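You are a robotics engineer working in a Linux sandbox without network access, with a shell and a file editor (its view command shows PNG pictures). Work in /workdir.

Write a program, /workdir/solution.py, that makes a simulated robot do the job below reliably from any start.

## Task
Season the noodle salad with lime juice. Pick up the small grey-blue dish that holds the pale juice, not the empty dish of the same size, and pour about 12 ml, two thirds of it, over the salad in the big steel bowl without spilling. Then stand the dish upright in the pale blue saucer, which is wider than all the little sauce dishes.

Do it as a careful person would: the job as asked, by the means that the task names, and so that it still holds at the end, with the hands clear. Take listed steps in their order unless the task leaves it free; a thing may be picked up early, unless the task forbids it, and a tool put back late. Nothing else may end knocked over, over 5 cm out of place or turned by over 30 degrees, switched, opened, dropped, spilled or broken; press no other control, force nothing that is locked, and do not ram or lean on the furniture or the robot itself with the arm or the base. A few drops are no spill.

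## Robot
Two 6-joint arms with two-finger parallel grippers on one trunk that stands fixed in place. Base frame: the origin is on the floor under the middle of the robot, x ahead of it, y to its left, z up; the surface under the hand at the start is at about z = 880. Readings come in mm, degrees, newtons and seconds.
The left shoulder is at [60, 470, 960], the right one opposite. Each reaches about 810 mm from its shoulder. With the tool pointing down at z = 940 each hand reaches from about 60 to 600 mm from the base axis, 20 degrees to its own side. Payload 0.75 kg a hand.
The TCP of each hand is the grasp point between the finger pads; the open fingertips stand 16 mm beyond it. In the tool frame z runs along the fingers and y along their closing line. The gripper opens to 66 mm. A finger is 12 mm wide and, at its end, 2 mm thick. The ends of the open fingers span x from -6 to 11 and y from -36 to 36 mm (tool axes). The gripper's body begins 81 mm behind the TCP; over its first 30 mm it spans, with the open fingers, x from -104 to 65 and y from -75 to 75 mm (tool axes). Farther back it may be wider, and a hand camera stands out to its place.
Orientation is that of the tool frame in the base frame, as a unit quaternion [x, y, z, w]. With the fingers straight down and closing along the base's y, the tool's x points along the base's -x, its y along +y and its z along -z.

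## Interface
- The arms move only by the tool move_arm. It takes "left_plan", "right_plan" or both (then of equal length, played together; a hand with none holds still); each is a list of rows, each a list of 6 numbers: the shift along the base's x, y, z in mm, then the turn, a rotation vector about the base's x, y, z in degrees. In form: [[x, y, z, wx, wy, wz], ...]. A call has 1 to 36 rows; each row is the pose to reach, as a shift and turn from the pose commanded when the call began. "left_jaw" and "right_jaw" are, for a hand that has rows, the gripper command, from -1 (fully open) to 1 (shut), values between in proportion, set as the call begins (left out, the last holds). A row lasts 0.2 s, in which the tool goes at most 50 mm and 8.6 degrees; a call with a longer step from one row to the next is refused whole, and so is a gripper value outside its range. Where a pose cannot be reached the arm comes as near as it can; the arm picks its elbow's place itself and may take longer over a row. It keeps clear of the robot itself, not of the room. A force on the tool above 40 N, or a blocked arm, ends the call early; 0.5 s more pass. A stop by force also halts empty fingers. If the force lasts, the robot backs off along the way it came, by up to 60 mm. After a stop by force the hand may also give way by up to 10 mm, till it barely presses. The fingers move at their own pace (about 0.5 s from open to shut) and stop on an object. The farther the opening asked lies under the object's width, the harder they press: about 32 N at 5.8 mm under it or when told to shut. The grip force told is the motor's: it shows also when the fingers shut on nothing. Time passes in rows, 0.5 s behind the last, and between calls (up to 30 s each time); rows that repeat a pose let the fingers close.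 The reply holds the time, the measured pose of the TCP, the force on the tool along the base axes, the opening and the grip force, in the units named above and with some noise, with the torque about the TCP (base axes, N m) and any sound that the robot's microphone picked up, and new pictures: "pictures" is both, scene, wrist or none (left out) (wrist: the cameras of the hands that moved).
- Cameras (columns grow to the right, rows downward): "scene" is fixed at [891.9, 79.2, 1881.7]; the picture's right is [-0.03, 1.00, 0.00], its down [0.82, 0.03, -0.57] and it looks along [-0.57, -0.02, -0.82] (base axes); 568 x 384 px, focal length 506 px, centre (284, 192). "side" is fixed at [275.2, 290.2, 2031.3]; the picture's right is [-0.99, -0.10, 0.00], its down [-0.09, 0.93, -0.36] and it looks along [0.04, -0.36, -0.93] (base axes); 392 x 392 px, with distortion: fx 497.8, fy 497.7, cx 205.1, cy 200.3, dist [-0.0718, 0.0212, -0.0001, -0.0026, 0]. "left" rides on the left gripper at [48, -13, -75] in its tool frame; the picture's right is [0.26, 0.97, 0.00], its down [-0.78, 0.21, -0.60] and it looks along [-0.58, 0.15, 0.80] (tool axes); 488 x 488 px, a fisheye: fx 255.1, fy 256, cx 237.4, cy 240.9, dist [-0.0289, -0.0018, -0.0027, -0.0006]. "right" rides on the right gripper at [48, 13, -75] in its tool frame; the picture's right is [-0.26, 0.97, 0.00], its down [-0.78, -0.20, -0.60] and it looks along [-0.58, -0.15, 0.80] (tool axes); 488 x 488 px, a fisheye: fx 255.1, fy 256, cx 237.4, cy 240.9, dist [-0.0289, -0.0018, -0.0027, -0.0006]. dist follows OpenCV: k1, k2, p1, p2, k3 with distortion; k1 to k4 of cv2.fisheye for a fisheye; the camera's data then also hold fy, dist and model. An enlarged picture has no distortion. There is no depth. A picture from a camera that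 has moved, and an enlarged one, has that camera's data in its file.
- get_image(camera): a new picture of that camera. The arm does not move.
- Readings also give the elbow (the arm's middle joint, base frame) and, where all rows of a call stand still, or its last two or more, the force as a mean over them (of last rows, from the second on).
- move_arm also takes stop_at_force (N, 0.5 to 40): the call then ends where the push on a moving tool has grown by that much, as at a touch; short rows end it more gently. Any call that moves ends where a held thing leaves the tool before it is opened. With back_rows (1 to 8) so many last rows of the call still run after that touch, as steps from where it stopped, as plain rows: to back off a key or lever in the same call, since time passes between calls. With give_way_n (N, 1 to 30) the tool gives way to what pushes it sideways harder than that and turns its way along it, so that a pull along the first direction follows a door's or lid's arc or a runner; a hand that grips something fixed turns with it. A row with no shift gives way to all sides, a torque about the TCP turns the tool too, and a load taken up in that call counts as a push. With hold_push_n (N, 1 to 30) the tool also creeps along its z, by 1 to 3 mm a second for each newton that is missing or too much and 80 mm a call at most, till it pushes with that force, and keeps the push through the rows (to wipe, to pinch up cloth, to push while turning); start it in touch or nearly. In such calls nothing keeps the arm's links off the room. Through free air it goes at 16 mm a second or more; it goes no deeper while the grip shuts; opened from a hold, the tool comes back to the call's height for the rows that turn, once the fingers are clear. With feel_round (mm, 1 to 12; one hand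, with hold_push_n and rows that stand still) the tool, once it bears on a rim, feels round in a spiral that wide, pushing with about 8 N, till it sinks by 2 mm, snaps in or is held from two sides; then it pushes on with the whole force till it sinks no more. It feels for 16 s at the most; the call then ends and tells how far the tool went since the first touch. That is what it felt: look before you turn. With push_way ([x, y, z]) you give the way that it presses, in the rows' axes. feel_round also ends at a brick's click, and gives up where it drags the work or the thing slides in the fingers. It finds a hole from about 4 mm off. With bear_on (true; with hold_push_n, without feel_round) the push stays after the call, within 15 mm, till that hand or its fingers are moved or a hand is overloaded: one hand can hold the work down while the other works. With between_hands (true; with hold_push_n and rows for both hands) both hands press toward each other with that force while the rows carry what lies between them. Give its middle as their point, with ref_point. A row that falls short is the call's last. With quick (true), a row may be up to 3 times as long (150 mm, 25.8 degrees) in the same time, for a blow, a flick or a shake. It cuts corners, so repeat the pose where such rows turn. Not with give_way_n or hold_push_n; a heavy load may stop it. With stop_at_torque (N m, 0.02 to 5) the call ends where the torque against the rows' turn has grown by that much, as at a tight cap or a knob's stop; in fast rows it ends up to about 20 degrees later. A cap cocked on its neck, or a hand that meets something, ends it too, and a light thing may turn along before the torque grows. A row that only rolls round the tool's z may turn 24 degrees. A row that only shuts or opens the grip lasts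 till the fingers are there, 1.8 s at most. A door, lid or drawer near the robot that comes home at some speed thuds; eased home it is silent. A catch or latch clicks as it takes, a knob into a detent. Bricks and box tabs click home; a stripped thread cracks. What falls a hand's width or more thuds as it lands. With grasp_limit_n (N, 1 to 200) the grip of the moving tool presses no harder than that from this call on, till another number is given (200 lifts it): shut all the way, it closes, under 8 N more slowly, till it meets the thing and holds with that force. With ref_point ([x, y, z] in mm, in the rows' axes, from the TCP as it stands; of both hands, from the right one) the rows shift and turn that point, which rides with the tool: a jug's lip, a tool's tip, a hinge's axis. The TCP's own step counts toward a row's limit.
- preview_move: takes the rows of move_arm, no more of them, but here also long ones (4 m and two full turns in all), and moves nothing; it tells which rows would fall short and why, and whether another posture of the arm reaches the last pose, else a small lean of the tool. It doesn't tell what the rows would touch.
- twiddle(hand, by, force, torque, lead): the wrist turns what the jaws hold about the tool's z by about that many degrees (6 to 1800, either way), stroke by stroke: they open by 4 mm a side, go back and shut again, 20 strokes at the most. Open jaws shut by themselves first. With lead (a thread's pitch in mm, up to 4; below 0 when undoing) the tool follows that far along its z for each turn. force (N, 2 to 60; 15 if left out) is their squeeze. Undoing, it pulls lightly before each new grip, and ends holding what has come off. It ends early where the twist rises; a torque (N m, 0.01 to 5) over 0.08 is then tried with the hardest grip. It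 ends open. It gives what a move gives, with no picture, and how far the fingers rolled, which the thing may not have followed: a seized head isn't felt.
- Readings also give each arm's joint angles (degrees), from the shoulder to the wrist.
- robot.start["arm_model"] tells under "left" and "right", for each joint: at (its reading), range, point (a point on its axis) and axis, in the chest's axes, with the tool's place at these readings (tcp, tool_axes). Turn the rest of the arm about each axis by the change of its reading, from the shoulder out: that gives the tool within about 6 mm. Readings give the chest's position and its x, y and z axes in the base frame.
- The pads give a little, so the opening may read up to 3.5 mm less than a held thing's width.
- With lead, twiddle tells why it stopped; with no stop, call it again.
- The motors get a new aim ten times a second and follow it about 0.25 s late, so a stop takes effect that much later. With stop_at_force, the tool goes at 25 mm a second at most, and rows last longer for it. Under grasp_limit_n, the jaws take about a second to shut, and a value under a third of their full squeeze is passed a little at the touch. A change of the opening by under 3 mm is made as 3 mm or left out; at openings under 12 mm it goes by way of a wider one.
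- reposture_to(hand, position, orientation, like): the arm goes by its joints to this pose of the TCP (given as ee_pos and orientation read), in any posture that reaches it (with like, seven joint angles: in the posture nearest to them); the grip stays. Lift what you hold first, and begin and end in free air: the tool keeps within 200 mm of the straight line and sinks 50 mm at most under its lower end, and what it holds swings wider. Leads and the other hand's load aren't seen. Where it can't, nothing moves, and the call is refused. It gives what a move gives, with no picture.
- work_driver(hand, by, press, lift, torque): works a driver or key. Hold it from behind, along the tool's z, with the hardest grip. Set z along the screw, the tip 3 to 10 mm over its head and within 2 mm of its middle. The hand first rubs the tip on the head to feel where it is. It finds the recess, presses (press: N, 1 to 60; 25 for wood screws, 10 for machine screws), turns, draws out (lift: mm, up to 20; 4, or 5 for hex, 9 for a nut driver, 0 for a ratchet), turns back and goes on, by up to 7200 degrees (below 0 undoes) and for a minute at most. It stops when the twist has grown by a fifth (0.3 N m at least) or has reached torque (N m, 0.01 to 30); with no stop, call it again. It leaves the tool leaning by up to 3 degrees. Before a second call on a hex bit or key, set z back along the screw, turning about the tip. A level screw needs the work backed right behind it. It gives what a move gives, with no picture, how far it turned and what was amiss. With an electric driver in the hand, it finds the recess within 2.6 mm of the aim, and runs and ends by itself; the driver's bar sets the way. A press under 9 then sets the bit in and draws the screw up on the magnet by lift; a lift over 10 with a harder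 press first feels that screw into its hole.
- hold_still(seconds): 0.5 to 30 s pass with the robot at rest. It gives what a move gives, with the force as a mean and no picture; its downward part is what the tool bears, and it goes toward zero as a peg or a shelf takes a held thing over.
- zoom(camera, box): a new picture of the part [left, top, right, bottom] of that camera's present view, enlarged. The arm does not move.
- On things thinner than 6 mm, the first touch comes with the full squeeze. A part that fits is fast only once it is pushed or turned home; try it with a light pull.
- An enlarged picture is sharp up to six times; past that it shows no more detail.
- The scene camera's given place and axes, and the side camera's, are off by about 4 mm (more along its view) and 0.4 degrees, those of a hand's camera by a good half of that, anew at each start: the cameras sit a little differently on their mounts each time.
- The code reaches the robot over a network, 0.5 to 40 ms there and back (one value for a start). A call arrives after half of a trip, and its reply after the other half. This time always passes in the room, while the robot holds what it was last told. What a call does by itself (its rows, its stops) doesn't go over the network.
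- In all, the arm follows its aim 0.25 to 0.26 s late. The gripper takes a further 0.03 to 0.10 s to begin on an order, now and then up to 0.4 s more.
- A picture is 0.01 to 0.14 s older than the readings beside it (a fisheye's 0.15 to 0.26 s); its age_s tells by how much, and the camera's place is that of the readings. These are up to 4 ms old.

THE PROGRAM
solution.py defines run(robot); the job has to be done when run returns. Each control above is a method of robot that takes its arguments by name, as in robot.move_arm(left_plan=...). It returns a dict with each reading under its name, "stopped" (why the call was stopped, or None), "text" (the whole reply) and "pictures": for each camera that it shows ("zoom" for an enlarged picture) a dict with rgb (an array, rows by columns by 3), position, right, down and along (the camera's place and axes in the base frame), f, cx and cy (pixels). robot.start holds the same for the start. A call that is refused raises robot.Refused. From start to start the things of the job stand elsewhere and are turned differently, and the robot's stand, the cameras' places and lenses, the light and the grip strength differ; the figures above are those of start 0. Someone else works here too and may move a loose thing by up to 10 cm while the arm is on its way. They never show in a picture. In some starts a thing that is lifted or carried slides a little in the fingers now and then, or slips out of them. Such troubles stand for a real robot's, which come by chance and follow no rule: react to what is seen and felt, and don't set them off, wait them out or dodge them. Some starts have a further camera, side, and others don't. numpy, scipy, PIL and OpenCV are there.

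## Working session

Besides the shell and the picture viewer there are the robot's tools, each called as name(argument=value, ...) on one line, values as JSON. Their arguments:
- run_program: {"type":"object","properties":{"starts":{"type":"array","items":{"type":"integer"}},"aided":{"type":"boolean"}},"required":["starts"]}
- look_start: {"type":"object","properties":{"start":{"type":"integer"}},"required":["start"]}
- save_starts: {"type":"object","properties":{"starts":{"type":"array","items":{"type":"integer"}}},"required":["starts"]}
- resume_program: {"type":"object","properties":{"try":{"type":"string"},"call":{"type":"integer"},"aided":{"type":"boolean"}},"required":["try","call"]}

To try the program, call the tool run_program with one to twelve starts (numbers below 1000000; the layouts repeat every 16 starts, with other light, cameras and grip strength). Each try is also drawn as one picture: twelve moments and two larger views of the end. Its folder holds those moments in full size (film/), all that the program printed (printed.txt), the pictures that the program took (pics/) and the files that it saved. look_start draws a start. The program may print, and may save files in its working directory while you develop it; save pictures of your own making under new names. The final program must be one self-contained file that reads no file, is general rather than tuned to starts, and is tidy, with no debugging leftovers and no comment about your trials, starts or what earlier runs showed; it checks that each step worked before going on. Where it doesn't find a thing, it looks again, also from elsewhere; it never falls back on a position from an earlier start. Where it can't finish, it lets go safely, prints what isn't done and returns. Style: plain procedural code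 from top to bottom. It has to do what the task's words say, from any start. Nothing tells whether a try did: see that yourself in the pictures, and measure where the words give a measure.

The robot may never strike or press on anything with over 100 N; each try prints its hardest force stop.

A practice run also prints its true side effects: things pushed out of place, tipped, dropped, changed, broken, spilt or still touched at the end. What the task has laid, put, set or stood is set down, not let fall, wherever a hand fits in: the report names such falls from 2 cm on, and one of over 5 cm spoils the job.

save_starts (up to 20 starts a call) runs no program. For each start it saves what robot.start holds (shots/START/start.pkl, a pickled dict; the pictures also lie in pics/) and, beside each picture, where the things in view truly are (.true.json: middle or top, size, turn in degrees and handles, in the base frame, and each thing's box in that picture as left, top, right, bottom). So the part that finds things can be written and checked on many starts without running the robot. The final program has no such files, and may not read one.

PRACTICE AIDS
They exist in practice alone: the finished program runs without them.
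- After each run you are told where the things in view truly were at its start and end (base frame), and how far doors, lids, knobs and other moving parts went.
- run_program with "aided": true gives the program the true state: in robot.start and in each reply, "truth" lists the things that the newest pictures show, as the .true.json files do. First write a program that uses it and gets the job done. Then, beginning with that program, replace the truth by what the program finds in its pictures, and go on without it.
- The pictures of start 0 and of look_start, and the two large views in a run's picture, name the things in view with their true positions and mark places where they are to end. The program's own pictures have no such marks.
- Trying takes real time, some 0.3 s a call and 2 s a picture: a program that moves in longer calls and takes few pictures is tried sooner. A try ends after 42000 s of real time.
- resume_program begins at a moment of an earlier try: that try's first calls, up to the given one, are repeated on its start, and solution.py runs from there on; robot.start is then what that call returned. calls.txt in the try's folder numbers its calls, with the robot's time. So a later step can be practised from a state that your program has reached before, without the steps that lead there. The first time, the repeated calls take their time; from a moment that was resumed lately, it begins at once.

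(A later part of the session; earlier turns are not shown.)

```bash
cd /workdir && sed -n 1,420p solution.py
```

```text
"""Pour two thirds of the lime juice over the salad and stand the dish in the saucer.

Lengths are in mm, angles in degrees, volumes in ml. The right arm does the job. Its readings
are some degrees off, so each thing is measured with the wrist camera just before it is needed.
"""
import cv2
import numpy as np
from scipy.ndimage import gaussian_filter, map_coordinates, maximum_filter
from scipy.optimize import least_squares
from scipy.spatial.transform import Rotation as Rot

UP = np.array([0.0, 0.0, 1.0])
DOWN = Rot.from_quat([0, 1, 0, 0])
COUNTER = 880.0
ROUND = np.linspace(0, 2 * np.pi, 120, endpoint=False)

# Rims: radius of the lip's middle, its half thickness, its height, and the wall's lean.
DISH = {"radius": 31.8, "lip": 1.4, "height": 25.7, "flare": 28}
SAUCER = {"radius": 45.6, "lip": 1.4, "height": 20.0, "flare": 45}
BOWL = {"radius": 137.0, "lip": 2.0, "height": 96.0, "flare": 40}

# The dish's inner face: depth under the rim at each radius.
INSIDE_RADIUS = [0, 19, 21.2, 23.1, 26.7, 30.2]
INSIDE_DEPTH = [19.6, 19.4, 18.4, 15.4, 7.7, 0]

# Front inner corner of an open fingertip and the middle line of the fingers, in tool axes.
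TIP = np.array([7.5, 33.1, 16.0])
FINGER_X = 2.5

# The pinch on the dish's wall: its lean and depth, the forces it shuts by, and the depths needed to go on.
WALL_LEAN = 25
PINCH_DEPTH = 17.2
TO_WALL = np.array([0.0, -1.0, 0.0])
HELD_AXIS = np.array([0.0, 0.44, -0.898])
GRIP = (3, 7, 15, 200)
DEPTH_AT_LIFT = 15.5
DEPTH_AT_BOWL = 11.5
REGRIPS = 8

# How far the foot of the pouring dish is under the bowl's rim, and how high the juice stands over its lip.
POUR_DEPTH = 27
MENISCUS = 1.6

# The share of the juice that runs out for each degree of tilt, and the part of its volume a tipped pool reads as.
SHARE_PER_DEGREE = 0.034
TIPPED_READING = 0.6

# Shares of the juice to stay in the dish.
KEEP = 0.38
KEEP_AT_LEAST = 0.2
KEEP_AT_MOST = 0.45

# Height of the dish's rim over the saucer's when it stands in it, and places to look from.
REST = 9.7
LOOKOUTS = [(330, -280), (330, -80), (400, 100), (520, -120), (520, -300)]

# Where the six joints stand in the readings, and the angle each trails its aim by.
JOINTS = [0, 1, 3, 4, 5, 6]
FRICTION = np.array([0.15, 0.85, 0.35, 0.2, 0.25, 0.2])


class Trouble(Exception):
    """A step that cannot be finished."""


class Setback(Trouble):
    """A step that failed, but can be tried again with a fresh grip."""


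# ---------------------------------------------------------------- geometry

def unit(v):
    v = np.asarray(v, float)
    return v / np.linalg.norm(v, axis=-1, keepdims=True)


def level(v, up=UP):
    """The direction of v within the plane square to up."""
    return unit(v - up * (v @ up))


def angle(a, b):
    return np.degrees(np.arccos(np.clip(unit(a) @ unit(b), -1, 1)))


def turn(axis, degrees):
    return Rot.from_rotvec(unit(axis) * np.radians(degrees))


def frame(up, ahead):
    ahead = level(ahead, up)
    return Rot.from_matrix(np.c_[ahead, np.cross(up, ahead), up])


def across(n):
    """Two unit vectors square to n and to each other."""
    u = unit(np.cross(n, np.eye(3)[np.argmin(np.abs(n[:2]))]))
    return u, np.cross(n, u)


def spokes(n):
    u, v = across(n)
    return np.cos(ROUND)[:, None] * u + np.sin(ROUND)[:, None] * v


def pose(reading):
    return np.array(reading["right_ee_pos"], float), Rot.from_quat(reading["right_orientation"])


def pose_gap(p, R, p0, R0):
    return np.r_[p - p0, np.degrees((R * R0.inv()).as_rotvec())]


# ---------------------------------------------------------------- motion

def forward(model, q):
    """Tool position, orientation and Jacobian (per degree) at joint angles q."""
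    spin, shift, axes = np.eye(3), np.zeros(3), []
    for reading, j in zip(q, JOINTS):
        axis, point = unit(model["axis"][j]), np.array(model["point"][j], float)
        axes.append((spin @ axis, spin @ point + shift))
        step = cv2.Rodrigues(axis * np.radians(reading - model["at"][j]))[0]
        spin, shift = spin @ step, spin @ (point - step @ point) + shift
    tcp = spin @ model["tcp"] + shift
    a, o = np.array(axes).transpose(1, 0, 2)
    jacobian = np.hstack([np.radians(np.cross(a, tcp - o)), a]).T
    return tcp + model["chest"], Rot.from_matrix(spin @ np.array(model["tool_axes"]).T), jacobian


def inverse(model, p, R, q):
    """Joint angles near q for a tool pose, and whether they reach it."""
    for _ in range(40):
        p0, R0, jacobian = forward(model, q)
        gap = pose_gap(p, R, p0, R0)
        if np.abs(gap).max() < 0.01:
            break
        step = np.linalg.solve(jacobian.T @ jacobian + 0.003 * np.eye(6), jacobian.T @ gap)
        q = q + step / max(1, np.abs(step).max() / 15)
    low, high = np.array(model["range"])[JOINTS].T
    return q, np.abs(gap).max() < 0.5 and bool(np.all((q > low + 3) & (q < high - 3)))


def joints(arm):
    readings = np.array(arm["now"]["right_joint angles"], float)[JOINTS]
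    return inverse(arm["model"], *pose(arm["now"]), readings)[0]


def new_arm(robot):
    start = robot.start
    model = dict(start["arm_model"]["right"], chest=np.array(start["chest position"], float))
    return {"robot": robot, "model": model, "now": start, "aim": pose(start), "sag": np.zeros(6),
            "shoulder": model["chest"] + model["point"][1], "camera_shift": np.zeros(3),
            "skew": Rot.identity(), "dish": None, "width": None, "home": None, "juice": None, "full": None,
            "poured": False, "regrips": 0, "last seen": {}}


def hand(arm):
    """The tool's pose, with its orientation corrected by what was last seen to stand level."""
    p, R = pose(arm["now"])
    return p, arm["skew"] * R


def reachable(arm, p, R):
    """Whether a pose is within reach, with some room to spare."""
    return all(inverse(arm["model"], p + extra * unit(p - arm["shoulder"]), arm["skew"].inv() * R, joints(arm))[1]
               for extra in (0, 25))


def follow(arm, path, hold, **options):
    """Run through tool poses, one a row, leading each joint by its friction and its sag."""
    model = arm["model"]
    q = first = mark = joints(arm)
    lead = inverse(model, *arm["aim"], q)[0] - q
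    rows, way = [], np.zeros(6)
    for p, R in path + path[-1:] * hold:
        q, reached = inverse(model, p, R, q)
        if not reached:
            raise Setback("a pose is out of the arm's reach")
        moved = np.abs(q - mark) > 0.06
        way, mark = np.where(moved, np.sign(q - mark), way), np.where(moved, q, mark)
        wanted = np.where(way != 0, arm["sag"] + way * FRICTION, lead)
        lead = lead + np.clip(wanted - lead, -0.7 * FRICTION, 0.7 * FRICTION)
        rows.append(pose_gap(*forward(model, q + lead)[:2], *arm["aim"]))
    arm["now"] = arm["robot"].move_arm(right_plan=np.array(rows).tolist(), **options)
    if arm["now"]["stopped"]:
        arm["aim"] = pose(arm["now"])
        return
    arm["aim"] = forward(model, q + lead)[:2]
    real = joints(arm)
    lag = q + lead - real
    sag = np.where(way * (real - first) > 0.15, 0.2 * arm["sag"] + 0.8 * (lag - way * FRICTION), arm["sag"])
    arm["sag"] = np.clip(np.clip(sag, lag - FRICTION, lag + FRICTION), -3, 3)


def move(arm, p, R, speed=150, spin=30, point=np.zeros(3), hold=2, **options):
    """Ease to a pose, the given tool point going straight; speeds are peaks. False if stopped."""
    (p0, R0), R = pose(arm["now"]), arm["skew"].inv() * R
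    swing = (R * R0.inv()).as_rotvec()
    begin, end = p0 + R0.apply(point), p + R.apply(point)
    seconds = 1.6 * max(np.linalg.norm(end - begin) / speed, np.degrees(np.linalg.norm(swing)) / spin)
    rows = max(3, int(np.ceil(seconds / 0.2)))
    parts = int(np.ceil(rows / (36 - hold)))
    rows = int(np.ceil(rows / parts))
    ease = 0.5 - 0.5 * np.cos(np.pi * np.arange(1, rows + 1) / rows)
    for part in range(parts):
        path = []
        for s in (part + ease) / parts:
            Rs = Rot.from_rotvec(swing * s) * R0
            path.append((begin + s * (end - begin) - Rs.apply(point), Rs))
        follow(arm, path, hold, **options)
        if arm["now"]["stopped"]:
            break
    return not arm["now"]["stopped"]


def settle(arm, p, R, within, **options):
    """Move to a pose and correct until the reading is near it. False if stopped."""
    for _ in range(4):
        if not move(arm, p, R, **options):
            return False
        if np.linalg.norm(pose(arm["now"])[0] - p) < within:
            break
    return True


def set_jaws(arm, opening, rows=3, **options):
    """Ask for an opening of the fingers with the arm at rest, and return the opening read."""
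    arm["now"] = arm["robot"].move_arm(right_plan=[[0] * 6] * rows, right_jaw=1 - opening / 33, **options)
    if arm["now"]["stopped"]:
        arm["aim"] = pose(arm["now"])
    return arm["now"]["right_grip_width"]


# ---------------------------------------------------------------- cameras

def project(cam, points):
    local = (np.atleast_2d(points) - cam["position"]) @ np.array([cam["right"], cam["down"], cam["along"]]).T
    x, y, z = local.T
    if cam.get("model") == "fisheye":
        r = np.hypot(x, y) + 1e-9
        t = np.arctan2(r, z)
        gain = t * np.polyval([*cam["dist"][::-1], 1], t * t) / r
        x, y = x * gain, y * gain
    else:
        x, y = x / np.maximum(z, 1), y / np.maximum(z, 1)
        if cam.get("dist") is not None:
            k1, k2, p1, p2, k3 = cam["dist"]
            r2 = np.minimum(x * x + y * y, 1.5)
            gain = np.polyval([k3, k2, k1, 1], r2)
            x, y = (x * gain + 2 * p1 * x * y + p2 * (r2 + 2 * x * x),
                    y * gain + 2 * p2 * x * y + p1 * (r2 + 2 * y * y))
    return np.c_[cam["cx"] + cam["f"] * x, cam["cy"] + cam.get("fy", cam["f"]) * y]


def sample(image, uv):
    return map_coordinates(image, [uv[..., 1], uv[..., 0]], order=1, mode="nearest")


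def placed(arm, cam, name):
    """A picture's data, with the wrist camera's place corrected."""
    cam = dict(cam, name=name, position=np.array(cam["position"], float))
    if name == "right":
        p, R = hand(arm)
        cam["position"] = p + arm["skew"].apply(cam["position"] - p) + R.apply(arm["camera_shift"])
        cam.update({key: arm["skew"].apply(cam[key]) for key in ("right", "down", "along")})
    return cam


def look(arm, name="right"):
    reply = arm["robot"].get_image(camera=name)
    return placed(arm, reply["pictures"][name], name)


def close_up(arm, cam, centre, radius):
    """An enlarged picture round a point of the camera's present view, or None if it is out of view."""
    height, width = cam["rgb"].shape[:2]
    uv = project(cam, centre + radius * spokes(unit(centre - cam["position"])))
    middle, half = (uv.min(0) + uv.max(0)) / 2, np.ptp(uv, axis=0).max() / 2
    box = np.clip(np.r_[middle - half, middle + half], 0, [width, height] * 2).round().astype(int)
    if min(box[2:] - box[:2]) < max(half, 8):
        return None
    reply = arm["robot"].zoom(camera=cam["name"], box=box.tolist())
    return placed(arm, reply["pictures"]["zoom"], cam["name"])


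def in_tool(arm, cam):
    """The same picture with its camera given in tool axes."""
    p, R = hand(arm)
    axes = {key: R.inv().apply(cam[key]) for key in ("right", "down", "along")}
    return dict(cam, position=R.inv().apply(cam["position"] - p), **axes)


def find_tip(cam, side):
    """Where the front inner corner of an open finger appears on the plane of the tips, and how well."""
    grain = 0.2
    x, y = np.meshgrid(np.arange(-18, 18, grain) + TIP[0], side * (np.arange(-16, 16, grain) + TIP[1]),
                       indexing="ij")
    uv = project(cam, np.c_[x.ravel(), y.ravel(), np.full(x.size, TIP[2])]).reshape(*x.shape, 2)
    patch = sample(cam["rgb"].max(2).astype(np.float32), uv)
    dark, light = np.percentile(patch, [10, 70])
    patch = np.clip((patch - dark) / max(light - dark, 30), 0.2, 0.6)
    a, b = np.meshgrid(np.arange(-30, 16) * grain, np.arange(-15, 31) * grain, indexing="ij")
    corner = 1 - ((b >= 0) & (a <= -0.25 * np.maximum(b - 2, 0))).astype(np.float32)
    match = cv2.matchTemplate(patch.astype(np.float32), corner, cv2.TM_CCOEFF_NORMED)
    i, j = np.unravel_index(match.argmax(), match.shape)
    return np.array([x[i + 30, j + 15] + grain / 2, y[i + 30, j + 15] - side * grain / 2, TIP[2]]), match[i, j]


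def calibrate(arm, cam):
    """Correct the wrist camera's place by the open fingertips. False if they don't stand out."""
    cam = in_tool(arm, cam)
    (a, score_a), (b, score_b) = find_tip(cam, -1), find_tip(cam, 1)
    shift = TIP * [1, 0, 1] - 2 * TIP[1] / (b[1] - a[1]) * ((a + b) / 2 - cam["position"]) - cam["position"]
    if min(score_a, score_b) < 0.9 or abs(a[0] - b[0]) > 2 or np.linalg.norm(shift) > 14:
        return False
    arm["camera_shift"] = arm["camera_shift"] + shift
    return True


# ---------------------------------------------------------------- rims

def tints(cam):
    """Log colour ratios of a picture, and masks of its vivid parts and of what is too dark to use."""
    if "tints" not in cam:
        rgb = cv2.GaussianBlur(cam["rgb"].astype(np.float32), (0, 0), 1.0)
        red, green, blue = np.log(rgb + 6).transpose(2, 0, 1)
        bright = rgb.max(2)
        dark = (bright < 0.36 * np.percentile(bright, 85)).astype(np.uint8)
        dark[:2] = dark[-2:] = dark[:, :2] = dark[:, -2:] = 1
        cam["tints"] = {"blue": blue - red, "green": green - blue, "light": green,
                        "tomato": (red - green > 0.5).astype(np.float32),
                        "juice": ((green - blue > 0.15) & (np.abs(green - red) < 0.1)).astype(np.float32),
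                        "leaf": ((green - blue > 0.5) & (green > red)).astype(np.float32),
                        "dark": cv2.dilate(dark, np.ones((5, 5))).astype(np.float32)}
    return cam["tints"]


def spot(cam, shape, middle, span):
    """Places round middle where a rim of this shape is bluer than the counter, the likeliest first."""
    grain = shape["radius"] / 16
    steps = np.arange(-span - 22 * grain, span + 22 * grain, grain)
    x, y = np.meshgrid(middle[0] + steps, middle[1] + steps, indexing="ij")
    plane = np.dstack([x, y, np.full(x.shape, middle[2])])
    uv = project(cam, plane.reshape(-1, 3)).reshape(*x.shape, 2)
    blue, tomato, leaf, dark = (sample(tints(cam)[name], uv) for name in ("blue", "tomato", "leaf", "dark"))
    plain = np.maximum(dark, tomato) < 0.1
    if not plain.any():
        return []
    blue = np.maximum(blue, np.median(blue[plain]))
    score = np.zeros(x.shape)
    for spoke in spokes(UP)[::3, :2]:
        inner, outer = (tuple(-np.round(spoke * r).astype(int)) for r in (14.5, 19))
        usable = np.maximum(np.roll(dark, inner, (0, 1)), np.roll(dark, outer, (0, 1))) < 0.1
        fall = np.roll(blue, inner, (0, 1)) - np.roll(blue, outer, (0, 1))
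        score += np.tanh(fall / 0.1) * usable / 40
    tomato, leaf = cv2.blur(tomato, (19, 19)), cv2.blur(leaf, (19, 19))
    score += np.minimum(8 * np.minimum(tomato, leaf), 0.6) if shape is BOWL else -3 * (tomato + leaf)
    score[np.maximum(np.abs(x - middle[0]), np.abs(y - middle[1])) > span] = 0
    peaks = (score == maximum_filter(score, 25)) & (score > 0.3)
    return list(plane[peaks][np.argsort(-score[peaks])])


def seek_edges(cam, points, reach, margin, shine):
    """Round a rim, the nearest edges where blue ends or brightness jumps: pixels, normals, px per mm, strength."""
    uv = project(cam, points)
    along = np.roll(uv, -1, 0) - np.roll(uv, 1, 0)
    normal = unit(np.c_[along[:, 1], -along[:, 0]])
    normal *= np.sign(np.sum((uv - uv.mean(0)) * normal))
    side = unit(np.cross(points - cam["position"], np.roll(points, -1, 0) - np.roll(points, 1, 0)))
    scale = np.abs(np.sum((project(cam, points + side) - uv) * normal, 1)) + 1e-6
    step = max(reach / 24, 0.25 / np.median(scale))
    offsets = np.arange(-32, 33) * step
    grid = uv[:, None] + ((offsets + margin) * scale[:, None])[..., None] * normal[:, None]
    blue, green, light = (7.5 * gaussian_filter(sample(tints(cam)[name], grid), (0.7, 3), (0, 1),
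                                                mode=("wrap", "nearest")) for name in ("blue", "green", "light"))
    edge = np.maximum(-blue, 0) + shine * (np.maximum(-light, 0.5 * light) + 4 * np.maximum(-green, 0))
    edge[sample(tints(cam)["dark"], grid) > 0.1] = 0
    if shine:
        edge[sample(tints(cam)["juice"], grid - (1.2 * scale[:, None] * normal)[:, None]) > 0.5] = 0
    best = np.clip((np.minimum(edge, 0.2 + 0.02 * edge) * np.exp(-0.5 * (offsets / reach) ** 2)).argmax(1), 1, 63)
    rows = np.arange(len(points))
    before, peak, after = edge[rows, best - 1], edge[rows, best], edge[rows, best + 1]
    fine = np.clip(0.5 * (before - after) / np.minimum(before - 2 * peak + after, -1e-9), -1, 1)
    found = uv + ((offsets[best] + fine * step) * scale)[:, None] * normal
    return found, normal, scale, np.where((before > 0) & (after > 0), peak, 0)


def misses(cam, points, edges):
    found, normal, scale, _ = edges
    return np.sum((project(cam, points) - found) * normal, 1) / scale


def fit_rim(cam, shape, centre, axis, reaches, prior=None, shine=0.0):
    """Fit a vessel's rim to a picture: centre, axis, and the share of the rim in view that agrees."""
    (u, v), ring = across(axis), spokes(axis)

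    def rim(x):
        n = unit(axis + np.radians(x[3]) * u + np.radians(x[4]) * v)
        return x[:3] + shape["radius"] * unit(ring - np.outer(ring @ n, n)), n

    def costs(x):
        points, n = rim(x)
        known = prior(x[:3], n) if prior else np.r_[0.3 * x[3:], 0.02 * (x[:3] - centre)]
        return np.r_[np.sqrt(trust) * misses(cam, points, edges) / spread, known]

    x = np.r_[centre, 0.0, 0.0]
    for reach in reaches:
        points, n = rim(x)
        edges = seek_edges(cam, points, reach, shape["lip"], shine)
        sight = cam["position"] - points
        clear = np.sum(sight * ring, 1) < np.tan(np.radians(shape["flare"])) * (sight @ n)
        seen = sample(tints(cam)["dark"], project(cam, points)) < 0.1
        weight = np.clip(edges[3] / 0.06, 0, 1) * np.where(clear, 1, 0.15) * seen
        spread = max(reach / 6, 0.15)
        for slack in (3, 1, 1):
            trust = weight / (1 + (misses(cam, rim(x)[0], edges) / (slack * spread)) ** 2)
            x = least_squares(costs, x, max_nfev=4).x
    points, n = rim(x)
    agree = (np.abs(misses(cam, points, edges)) < 2.5 * spread) & (edges[3] > 0.02)
    return x[:3], n, np.sum(agree & clear & seen) / max(np.sum(clear & seen), 45)
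```

```bash
cd /workdir && sed -n 420,989p solution.py
```

```text
    return x[:3], n, np.sum(agree & clear & seen) / max(np.sum(clear & seen), 45)


# ---------------------------------------------------------------- juice

def dish_inside(centre, axis):
    """An even grid of points on the dish's inner face, and the area each covers seen along the axis."""
    grain = 0.35
    x, y = np.meshgrid(*[np.arange(-31, 31, grain)] * 2)
    within = np.hypot(x, y) < INSIDE_RADIUS[-1]
    x, y = x[within], y[within]
    u, v = across(axis)
    depth = np.interp(np.hypot(x, y), INSIDE_RADIUS, INSIDE_DEPTH)
    return centre + np.outer(x, u) + np.outer(y, v) - np.outer(depth, axis), grain ** 2


def volume_under(surface, centre, axis, up):
    points, area = dish_inside(centre, axis)
    return np.maximum(surface - points @ up, 0).sum() * area / (axis @ up) / 1000


def measure_juice(cam, centre, axis, up):
    """The volume under the juice's edge on the dish's inner face, and how clearly that edge shows."""
    points = dish_inside(centre, axis)[0]
    sight = cam["position"] - points
    at_rim = points + sight * (((centre - points) @ axis) / (sight @ axis))[:, None]
    uv = project(cam, points)
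    seen = np.linalg.norm(at_rim - centre, axis=1) < INSIDE_RADIUS[-1] - 1
    seen &= sample(tints(cam)["dark"], uv) < 0.1
    if seen.sum() < 2000:
        return 0.0, 0.0
    heights, green = points[seen] @ up, sample(tints(cam)["green"], uv[seen])
    marks = np.arange(*np.percentile(heights, [2, 98]), 0.1)
    near = np.exp(-0.5 * ((heights - marks[:, None]) / 0.9) ** 2)
    below, above = near * (heights < marks[:, None]), near * (heights >= marks[:, None])
    step = below @ green / (below.sum(1) + 10) - above @ green / (above.sum(1) + 10)
    surface = marks[step.argmax()]
    return volume_under(surface, centre, axis, up), step.max()


def churns(cam, centre, axis):
    """Whether the juice is in motion: it is then cloudy, and hides the dish's floor."""
    points = dish_inside(centre, axis)[0]
    uv, depth = project(cam, points), (centre - points) @ axis
    green, seen = sample(tints(cam)["green"], uv), sample(tints(cam)["dark"], uv) < 0.1
    floor, wall = green[seen & (depth > 16)], green[seen & (depth < 8)]
    return floor.size > 0 and wall.size > 0 and np.percentile(floor, 70) - np.median(wall) > 0.12


def tilt_for(volume):
    """The tilt at which the dish keeps this much juice."""
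    tilts = np.arange(50, 14, -2)
    kept = [volume_under(MENISCUS - INSIDE_RADIUS[-1] * np.sin(np.radians(tilt)), np.zeros(3),
                         turn([0, 1, 0], tilt).apply(UP), UP) for tilt in tilts]
    return np.interp(volume, kept, tilts)


# ---------------------------------------------------------------- finding things

def mask_held(arm, cam):
    """Mark the held dish in a wrist picture as a part not to be used."""
    if arm["dish"]:
        (centre, axis), (p, R) = arm["dish"], hand(arm)
        outline = np.r_[centre + 35 * spokes(axis), centre - DISH["height"] * axis + 25 * spokes(axis)]
        hull = cv2.convexHull(project(cam, p + R.apply(outline)).round().astype(np.int32))
        cv2.fillConvexPoly(tints(cam)["dark"], hull, 1.0)
    return cam


def level_by(arm, centre, axis, trust=1.0):
    """Turn the hand's frame about the tool so that a standing vessel is upright, and return its centre."""
    righting = Rot.align_vectors([UP], [axis])[0]
    p = hand(arm)[0]
    arm["skew"] = Rot.from_rotvec(trust * righting.as_rotvec()) * arm["skew"]
    return p + righting.apply(centre - p)


def best_of(fits):
    return max(fits, key=lambda fit: fit[2])


def plausible(fit, guess, least):
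    centre, axis, share = fit
    return share > least and angle(axis, UP) < 12 and abs(centre[2] - guess[2]) < 32


def shows_salad(cam, rim):
    """Whether both tomato and leaves are seen on the floor of a bowl with its rim there."""
    floor = project(cam, rim - 55 * UP + np.vstack([radius * spokes(UP) for radius in range(40, 110, 10)]))
    return min(sample(tints(cam)[name], floor).mean() for name in ("tomato", "leaf")) > 0.004


def locate_bowl(arm, guess):
    """The middle of the bowl's rim near guess, by the wrist camera, or None."""
    def merit(fit):
        return fit[2] - 0.02 * angle(fit[1], UP) - 0.003 * abs(fit[0][2] - guess[2])

    cam, fits = mask_held(arm, look(arm)), []
    shifts = [[x, y, 0] for x in range(-105, 106, 35) for y in range(-105, 106, 35)]
    for shift in sorted(shifts, key=np.linalg.norm):
        fit = fit_rim(cam, BOWL, guess + shift, UP, (20, 14, 10, 6, 3, 2))
        if plausible(fit, guess, 0.42) and shows_salad(cam, fit[0]):
            fits.append(fit)
            if merit(fit) > 0.6:
                break
    return level_by(arm, *max(fits, key=merit)[:2]) if fits else None


def locate(arm, shape, guess):
    """The middle of a standing vessel's rim near guess, by the wrist camera, or None. A dish must hold juice."""
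    if shape is BOWL:
        return locate_bowl(arm, guess)
    cam = mask_held(arm, look(arm))
    for start in spot(cam, shape, guess, 130)[:3] + [guess]:
        fit = best_of(fit_rim(cam, shape, start, UP, reaches) for reaches in ((6, 4, 3, 2), (12, 8, 5, 3, 2)))
        near = close_up(arm, cam, fit[0], 1.3 * shape["radius"]) if plausible(fit, guess, 0.67) else None
        if near is None:
            continue
        centre, axis, share = fit_rim(mask_held(arm, near), shape, *fit[:2], (3, 1.5, 0.8))
        if shape is DISH:
            arm["juice"], contrast = measure_juice(near, centre, axis, axis)
        if share > 0.6 and (shape is not DISH or contrast > 0.018):
            return level_by(arm, centre, axis)
    return None


def sightings(arm, cams, shape):
    """Likely places of a vessel within the arm's range, the best of each picture first."""
    middle = np.array([450, -100, COUNTER + shape["height"]])
    ranked = [(rank, place) for cam in cams for rank, place in enumerate(
        c for c in spot(cam, shape, middle, 420) if np.linalg.norm(c - arm["shoulder"]) < 700 + shape["radius"])]
    return [place for rank, place in sorted(ranked, key=lambda pair: pair[0]) if rank < 2]


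def look_round(arm):
    return [look(arm, cam["name"]) for cam in arm["overview"]]


def seek(arm, shape, name, view):
    """Find a vessel: go to view(place, attempt) for each likely place till the wrist camera confirms it."""
    tried = []
    places = [arm["last seen"][name]] if name in arm["last seen"] else sightings(arm, arm["overview"], shape)[:1]
    for lookout in [None] + LOOKOUTS:
        if lookout:
            places = sightings(arm, look_round(arm), shape) + [np.r_[lookout, COUNTER + shape["height"]]]
        for place in places:
            attempt = sum(np.linalg.norm(place - other) < 60 for other in tried)
            tried.append(place)
            spot_pose = view(place, attempt) if attempt < 2 else None
            if spot_pose and reachable(arm, *spot_pose):
                travel(arm, *spot_pose)
                found = locate(arm, shape, place)
                if found is not None:
                    arm["last seen"][name] = found
                    return found
    raise Trouble(f"the {name} was not found")


# ---------------------------------------------------------------- holding the dish

def pinch_pose(centre, side, back=0.0):
    """The tool pose with the fingers astride the dish's wall on one side, drawn back along them."""
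    lean = np.radians(WALL_LEAN)
    z, y = -np.cos(lean) * UP - np.sin(lean) * side, np.sin(lean) * UP - np.cos(lean) * side
    R = Rot.from_matrix(np.c_[np.cross(y, z), y, z])
    return centre + (DISH["radius"] - 0.4) * side + R.apply([-FINGER_X, 1.5, PINCH_DEPTH - TIP[2] - back]), R


def carry_pose(arm, centre, side):
    """The tool pose that holds the dish upright with its rim's middle at centre, pinched on that side."""
    held, axis = arm["dish"]
    R = frame(UP, side) * frame(axis, TO_WALL).inv()
    return centre - R.apply(held), R


def held_centre(arm):
    p, R = hand(arm)
    return p + R.apply(arm["dish"][0])


def pinched_wall(centre, axis):
    """The point of the rim between the fingers, in tool axes."""
    return centre + DISH["radius"] * level(TO_WALL, axis)


def pinch_prior(centre, axis):
    """How far a place of the dish in the hand is from one that the shut fingers allow."""
    x, y, z = pinched_wall(centre, axis)
    return np.array([x - FINGER_X, y + 1.5, z - 1.5, axis[0], axis[1] - HELD_AXIS[1]]) / [0.5, 0.2, 8, 0.015, 0.005]


def feel_hold(arm):
    """Notice by the fingers' opening if the dish has left them."""
    if arm["dish"] and (arm["now"]["right_grip_width"] < 1 or "left the tool" in str(arm["now"]["stopped"])):
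        arm["dish"] = None
        raise Setback("the dish slipped out of the fingers")


def pinch_depth(centre, axis):
    """How far the fingertips reach down the dish's wall."""
    return TIP[2] - pinched_wall(centre, axis)[2]


def check_hold(arm):
    """Measure how the dish sits in the fingers; return the picture, a close-up in tool axes, and the fit's share."""
    feel_hold(arm)
    cam = look(arm)
    near = in_tool(arm, close_up(arm, cam, held_centre(arm), 44))
    (centre, axis), width = arm["dish"], arm["now"]["right_grip_width"]
    # The fingers close a little further as the dish slides towards their tips.
    expected = pinch_depth(centre, axis) + 12 * (width - arm["width"])
    fits = [fit_rim(near, DISH, centre + [0, 0, slide], axis, (5, 3, 1.5, 0.8), pinch_prior, 0.4)
            for slide in (0, 6, 12, -6)]
    centre, axis, share = max(fits, key=lambda fit: fit[2] - 0.01 * abs(pinch_depth(*fit[:2]) - expected))
    if share > 0.45:
        arm["dish"], arm["width"] = (centre, axis), width
    return cam, near, share


def insist_on_hold(arm, depth):
    """Ask for a fresh grip if the dish has slid towards the fingertips, the less readily the more there were."""
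    check_hold(arm)
    if pinch_depth(*arm["dish"]) < depth - 0.6 * arm["regrips"] and arm["regrips"] < REGRIPS - 2:
        raise Setback("the dish slid in the fingers")


def travel(arm, p, R, **options):
    """A move through free air, gentle enough for the juice."""
    done = move(arm, p, R, **{"speed": 100 if arm["dish"] else 200, "spin": 22 if arm["dish"] else 35, **options})
    feel_hold(arm)
    if not done:
        raise Setback(f"the arm was stopped: {arm['now']['stopped']}")


def lower_dish(arm, centre, side):
    """Lower the dish its last few millimetres till its rim's middle is at centre."""
    for gap in (6, 3, 0, -2):
        sag = arm["sag"]
        travel(arm, *carry_pose(arm, centre + gap * UP, side), speed=12)
        if (held_centre(arm) - centre)[2] < 1.2:
            break
    arm["sag"] = sag


def let_go(arm):
    """Open the fingers a little and draw them straight out."""
    set_jaws(arm, 13, 6, grasp_limit_n=5)
    arm["dish"] = None
    p, R = hand(arm)
    move(arm, p + R.apply([0, 0, -25]), R, speed=25)
    move(arm, p + R.apply([0, 0, -80]), R, speed=80, right_jaw=1 - 22 / 33)


def rise(arm):
    """Go straight up till the hand, and the dish if it is held, are clear of everything on the counter."""
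    if arm["dish"]:
        centre, side = held_centre(arm), level(hand(arm)[1].apply(level(TO_WALL, arm["dish"][1])))
        if centre[2] < COUNTER + 140:
            travel(arm, *carry_pose(arm, np.r_[centre[:2], COUNTER + 155], side), speed=50)
    else:
        p, R = hand(arm)
        if p[2] < COUNTER + 140:
            move(arm, np.r_[p[:2], COUNTER + 155], R, speed=80)


def free_hand(arm):
    """Stand the dish back where it was picked up if it is still held, and take the hand clear."""
    if arm["dish"]:
        centre, side, skew = arm["home"]
        if np.linalg.norm((held_centre(arm) - centre)[:2]) > 30:
            rise(arm)
            arm["skew"] = skew
            travel(arm, *carry_pose(arm, centre + 125 * UP, side))
            check_hold(arm)
        for gap in (35, 14):
            if held_centre(arm)[2] > centre[2] + gap:
                travel(arm, *carry_pose(arm, centre + gap * UP, side), speed=2 * gap)
                check_hold(arm)
        lower_dish(arm, centre, side)
        let_go(arm)
    else:
        set_jaws(arm, 22, grasp_limit_n=5)
    rise(arm)


# ---------------------------------------------------------------- picking up

def find_bowl(arm):
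    """Roughly where the bowl stands, by the fixed cameras or else from the wrist."""
    places = sightings(arm, arm["overview"], BOWL)
    return places[0] if places else seek(arm, BOWL, "salad bowl", lambda place, attempt: (place + 170 * UP, DOWN))


def calibrate_camera(arm, bowl):
    """Hold the open fingers over bare counter beside the bowl and calibrate the wrist camera by them."""
    for shift in ([20, -235], [-40, -250], [-30, -190], [60, -280]):
        place = np.r_[bowl[:2] + shift, COUNTER + 150]
        if reachable(arm, place, DOWN) and move(arm, place, DOWN, 200, 35, right_jaw=-1):
            if calibrate(arm, look(arm)):
                return


def pinch_side(arm, dish, bowl):
    """The side of the dish to pinch: away from the bowl, as nearly as the arm can."""
    sides = [turn(UP, swing).apply(level(dish - bowl)) for swing in (0, -30, 30, -60, 60)]
    for side in sides:
        if all(reachable(arm, *pinch_pose(dish, side, back)) for back in (0, 150)):
            return side
    return sides[0]


def reach_dish(arm, dish, side):
    """Bring the open fingers astride the wall, measuring on the way; return where the dish stands."""
    for back, leeway in ((70, 35), (28, 14)):
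        travel(arm, *pinch_pose(dish, side, back), speed=80)
        seen = locate(arm, DISH, dish)
        if seen is None or np.linalg.norm(seen - dish) > leeway:
            raise Setback("the dish is no longer where it was seen")
        dish = seen
    settle(arm, *pinch_pose(dish, side, 18), 1.5, speed=25)
    for _ in range(3):
        travel(arm, *pinch_pose(dish, side), speed=15)
        if hand(arm)[0][2] < pinch_pose(dish, side)[0][2] + 0.6:
            break
    near = close_up(arm, look(arm), dish, 44)
    seen, _, share = fit_rim(near, DISH, dish, UP, (5, 3, 1.5, 0.8), lambda c, n: np.r_[n[:2] / 0.01, (c - dish) / 10])
    if share < 0.5 or np.linalg.norm(seen - dish) > 5:
        travel(arm, *pinch_pose(dish, side, 30), speed=25)
        raise Setback("the fingers are not astride the dish's wall")
    return seen


def pick_up(arm, bowl):
    def view(place, attempt):
        return pinch_pose(place, turn(UP, -35 * attempt).apply(pinch_side(arm, place, bowl)), 150)

    set_jaws(arm, 22, 1)
    dish = seek(arm, DISH, "dish of lime juice", view)
    side = pinch_side(arm, dish, bowl)
    dish = reach_dish(arm, dish, side)
    arm["full"], arm["home"] = arm["full"] or arm["juice"], (dish, side, arm["skew"])
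    for force in GRIP:
        arm["width"] = set_jaws(arm, 0, 8 if force == GRIP[0] else 3, grasp_limit_n=force)
    wall = np.array([FINGER_X, -1.5, TIP[2] - PINCH_DEPTH])
    arm["dish"] = wall - DISH["radius"] * level(TO_WALL, HELD_AXIS), HELD_AXIS
    if check_hold(arm)[2] < 0.45 or arm["now"]["right_grip_width"] > 5:
        let_go(arm)
        raise Setback("the fingers did not shut on the dish's wall")
    for height, speed in ((15, 15), (125, 60)):
        travel(arm, *carry_pose(arm, dish + height * UP, side), speed=speed)
        insist_on_hold(arm, DEPTH_AT_LIFT)


# ---------------------------------------------------------------- pouring

def pour_pose(arm, bowl, short, tilt, lift):
    """The tool pose that tips the dish low over the salad, short of the bowl's middle, and its lip in tool axes."""
    side = level(arm["shoulder"] - bowl)
    way = np.cross(UP, side)
    foot = DISH["height"] * np.cos(np.radians(tilt)) - 10 * np.sin(np.radians(tilt))
    lip = bowl + short * side - 10 * way + (foot - POUR_DEPTH + lift) * UP
    p, R = carry_pose(arm, lip - DISH["radius"] * way, side)
    tipping = turn(np.cross(UP, way), tilt)
    return lip + tipping.apply(p - lip), tipping * R, R.inv().apply(lip - p)


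def shortfall(arm, bowl, stages):
    """How far short of the bowl's middle the dish must stay for the arm to reach these tilts and lifts."""
    return next((short for short in range(30, 200, 10)
                 if all(reachable(arm, *pour_pose(arm, bowl, short, *stage)[:2]) for stage in stages)), 200)


def over_bowl(arm, bowl, attempt=0):
    """The tool pose that holds the dish upright above the bowl's rim, farther back at each attempt."""
    return pour_pose(arm, bowl, max(shortfall(arm, bowl, [(0, 70)]), 70) + 35 * attempt, 0, 70)[:2]


def tip_dish(arm, bowl, short, tilt, lift, spin, hold):
    """Tip the dish about its lip; return the bowl's new place (None if it is not made out) and a close-up."""
    p, R, lip = pour_pose(arm, bowl, short, tilt, lift)
    travel(arm, p, R, speed=40, spin=spin, point=lip, hold=hold)
    cam, near, _ = check_hold(arm)
    reaches = (10, 6, 3, 2, 1.2) if lift else (6, 3, 2, 1.2)
    centre, axis, share = fit_rim(mask_held(arm, cam), BOWL, bowl, UP, reaches)
    if share < 0.3 or angle(axis, UP) > 5.5 or np.linalg.norm(centre - bowl) > 18:
        return None, near
    trust = 0.5 if tilt else 1.0
    return bowl + trust * (level_by(arm, centre, axis, trust) - bowl), near


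def enter_bowl(arm):
    """Lower the upright dish into the bowl; return the bowl's place and how far short of its middle the dish is."""
    for _ in range(3):
        bowl = seek(arm, BOWL, "salad bowl", lambda place, attempt: over_bowl(arm, place, attempt))
        insist_on_hold(arm, DEPTH_AT_BOWL)
        short = shortfall(arm, bowl, [(0, 25), (13, 0), (38, 0)])
        if short > 75:
            raise Trouble("the salad is out of the arm's reach")
        bowl = tip_dish(arm, bowl, short, 0, 25, 6, 3)[0]
        if bowl is not None:
            return bowl, short
        rise(arm)
    raise Trouble("the bowl's rim could not be made out for the pour")


def tip_up_to(arm, bowl, short, top, enough):
    """Tip the dish in ever smaller steps, to an angle or till the share of juice seen in it is down to enough.

    Then right it and lift it out; return the tilt it came to and that share, or None if it was not made out.
    """
    asked, lift, spin = 12, 5, 6
    for _ in range(9):
        seen, near = tip_dish(arm, bowl, short, asked, lift, spin, 3 if asked < 20 else 10)
        bowl = bowl if seen is None else seen
        up = hand(arm)[1].inv().apply(UP)
        tilt, (volume, contrast) = angle(arm["dish"][1], up), measure_juice(near, *arm["dish"], up)
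        left = volume / (TIPPED_READING * arm["full"]) if tilt > 21 and contrast > 0.09 else 1.0
        if tilt > top - 1.2 or left < enough:
            break
        to_go = min(top - tilt, (left - enough) / SHARE_PER_DEGREE + 2)
        asked, lift, spin = min(tilt + np.clip(0.55 * to_go, 3, 7), top), 0, 3.5
    tip_dish(arm, bowl, short, 0, 20, 12, 2)
    travel(arm, *over_bowl(arm, bowl), speed=60)
    return tilt, left if left < 1 else None


def share_left(arm):
    """The share of the juice in the upright dish, as the median of three looks; None if it does not come to rest."""
    volumes = []
    for _ in range(7):
        arm["now"] = arm["robot"].hold_still(seconds=0.7)
        near = check_hold(arm)[1]
        if not churns(near, *arm["dish"]):
            volumes.append(measure_juice(near, *arm["dish"], hand(arm)[1].inv().apply(UP))[0])
        if len(volumes) == 3:
            break
    return np.median(volumes) / arm["full"] if volumes else None


def pour(arm):
    """Tip the dish to where it keeps a good third, measure what is left, and pour on if that is too much."""
    top = tilt_for(KEEP * arm["full"])
    for enough in (KEEP, KEEP - 0.04, KEEP - 0.08):
        tilt, tipped = tip_up_to(arm, *enter_bowl(arm), top, enough)
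        readings = [share for share in (tipped, share_left(arm)) if share is not None]
        left = np.mean(readings) if readings else None
        if left is None or left < KEEP_AT_MOST:
            break
        top = min(tilt + max(0.85 * (left - KEEP) / SHARE_PER_DEGREE, 2.2), top + 4)
    arm["poured"] = True
    if left is None:
        print("Not checked: the dish was tipped over the salad, but the juice left in it could not be made out.")
    elif KEEP_AT_LEAST < left < KEEP_AT_MOST:
        print(f"Poured about {1 - left:.0%} of the juice over the salad.")
    else:
        print(f"Not done as asked: {1 - left:.0%} of the juice seem to be poured, not two thirds.")


# ---------------------------------------------------------------- standing the dish in the saucer

def refit_saucer(arm, saucer):
    """The saucer's place in a close-up from where the hand now is, or None."""
    near = close_up(arm, check_hold(arm)[0], saucer, 62)
    centre, _, share = fit_rim(mask_held(arm, near), SAUCER, saucer, UP, (5, 3, 1.5, 0.8),
                               lambda c, n: np.r_[n[:2] / 0.01, (c - saucer) / [10, 10, 2]])
    return centre if share > 0.5 and np.linalg.norm(centre - saucer) < 9 else None


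def over_saucer(arm, saucer, height, aside):
    """The tool pose that holds the dish above the saucer's rim, and aside so that the camera sees past it."""
    side = level(arm["shoulder"] - saucer)
    return carry_pose(arm, saucer + height * UP + aside * np.cross(UP, side), side)


def reach_saucer(arm):
    """Bring the dish just over the saucer, measuring on the way; return the saucer's place, or None if it is gone."""
    saucer = seek(arm, SAUCER, "saucer", lambda place, attempt: over_saucer(arm, place, 135, 60 + 30 * attempt))
    check_hold(arm)
    travel(arm, *over_saucer(arm, saucer, 65, 40), speed=70)
    check_hold(arm)
    saucer = locate(arm, SAUCER, saucer)
    for gap in (28, 14):
        if saucer is not None:
            arm["last seen"]["saucer"] = saucer
            travel(arm, *over_saucer(arm, saucer, REST + gap, 0), speed=1.2 * gap)
            saucer = refit_saucer(arm, saucer)
    return saucer


def stands_in(arm, saucer):
    """Whether the dish is seen upright in the saucer."""
    near = close_up(arm, look(arm), saucer, 62)
    if near is None:
        return False
    saucer, up, _ = fit_rim(near, SAUCER, saucer, UP, (8, 5, 3, 1.5, 0.8))
    rest = saucer + REST * up
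    for start in [rest, *rest + 9 * spokes(up)[::20]]:
        centre, axis, share = fit_rim(near, DISH, start, up, (5, 3, 1.5, 0.8), shine=0.4)
        off = centre - rest
        if share > 0.5 and angle(axis, up) < 8 and abs(off @ up) < 4 and np.linalg.norm(off) < 17:
            return True
    return False


def lower_into_saucer(arm):
    for _ in range(3):
        saucer = reach_saucer(arm)
        if saucer is not None:
            side = level(arm["shoulder"] - saucer)
            lower_dish(arm, saucer + REST * UP - 1.5 * side, side)
            return
        rise(arm)
    raise Trouble("the saucer could not be made out under the dish")


def stand_in_saucer(arm):
    """Set the dish down in the saucer and look whether it stands there, also if it left the fingers early."""
    try:
        lower_into_saucer(arm)
    except Setback:
        if arm["dish"] or "saucer" not in arm["last seen"]:
            raise
    let_go(arm)
    saucer = arm["last seen"]["saucer"]
    arm["last seen"]["dish of lime juice"] = saucer + REST * UP
    seen_from_near = stands_in(arm, saucer)
    rise(arm)
    if not (stands_in(arm, saucer) or seen_from_near):
        raise Setback("the dish is not seen upright in the saucer")


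# ---------------------------------------------------------------- the job

def recover(arm):
    """Free the hand, whatever comes in between."""
    for _ in range(2):
        try:
            return free_hand(arm)
        except (Trouble, arm["robot"].Refused):
            continue


def job(robot, arm):
    pictures = robot.start["pictures"]
    arm["overview"] = [placed(arm, pictures[name], name) for name in ("scene", "side") if name in pictures]
    bowl = find_bowl(arm)
    calibrate_camera(arm, bowl)
    while True:
        try:
            pick_up(arm, bowl)
            if not arm["poured"]:
                pour(arm)
            stand_in_saucer(arm)
            print("The dish stands in the saucer.")
            return
        except Setback as why:
            if arm["regrips"] == REGRIPS:
                raise
            arm["regrips"] += 1
            recover(arm)


def run(robot):
    arm = new_arm(robot)
    try:
        job(robot, arm)
    except (Trouble, ValueError, robot.Refused) as why:
        recover(arm)
        pouring = "" if arm["poured"] else "pouring the juice and "
        print(f"Not done: {pouring}standing the dish in the saucer ({why}).")
```

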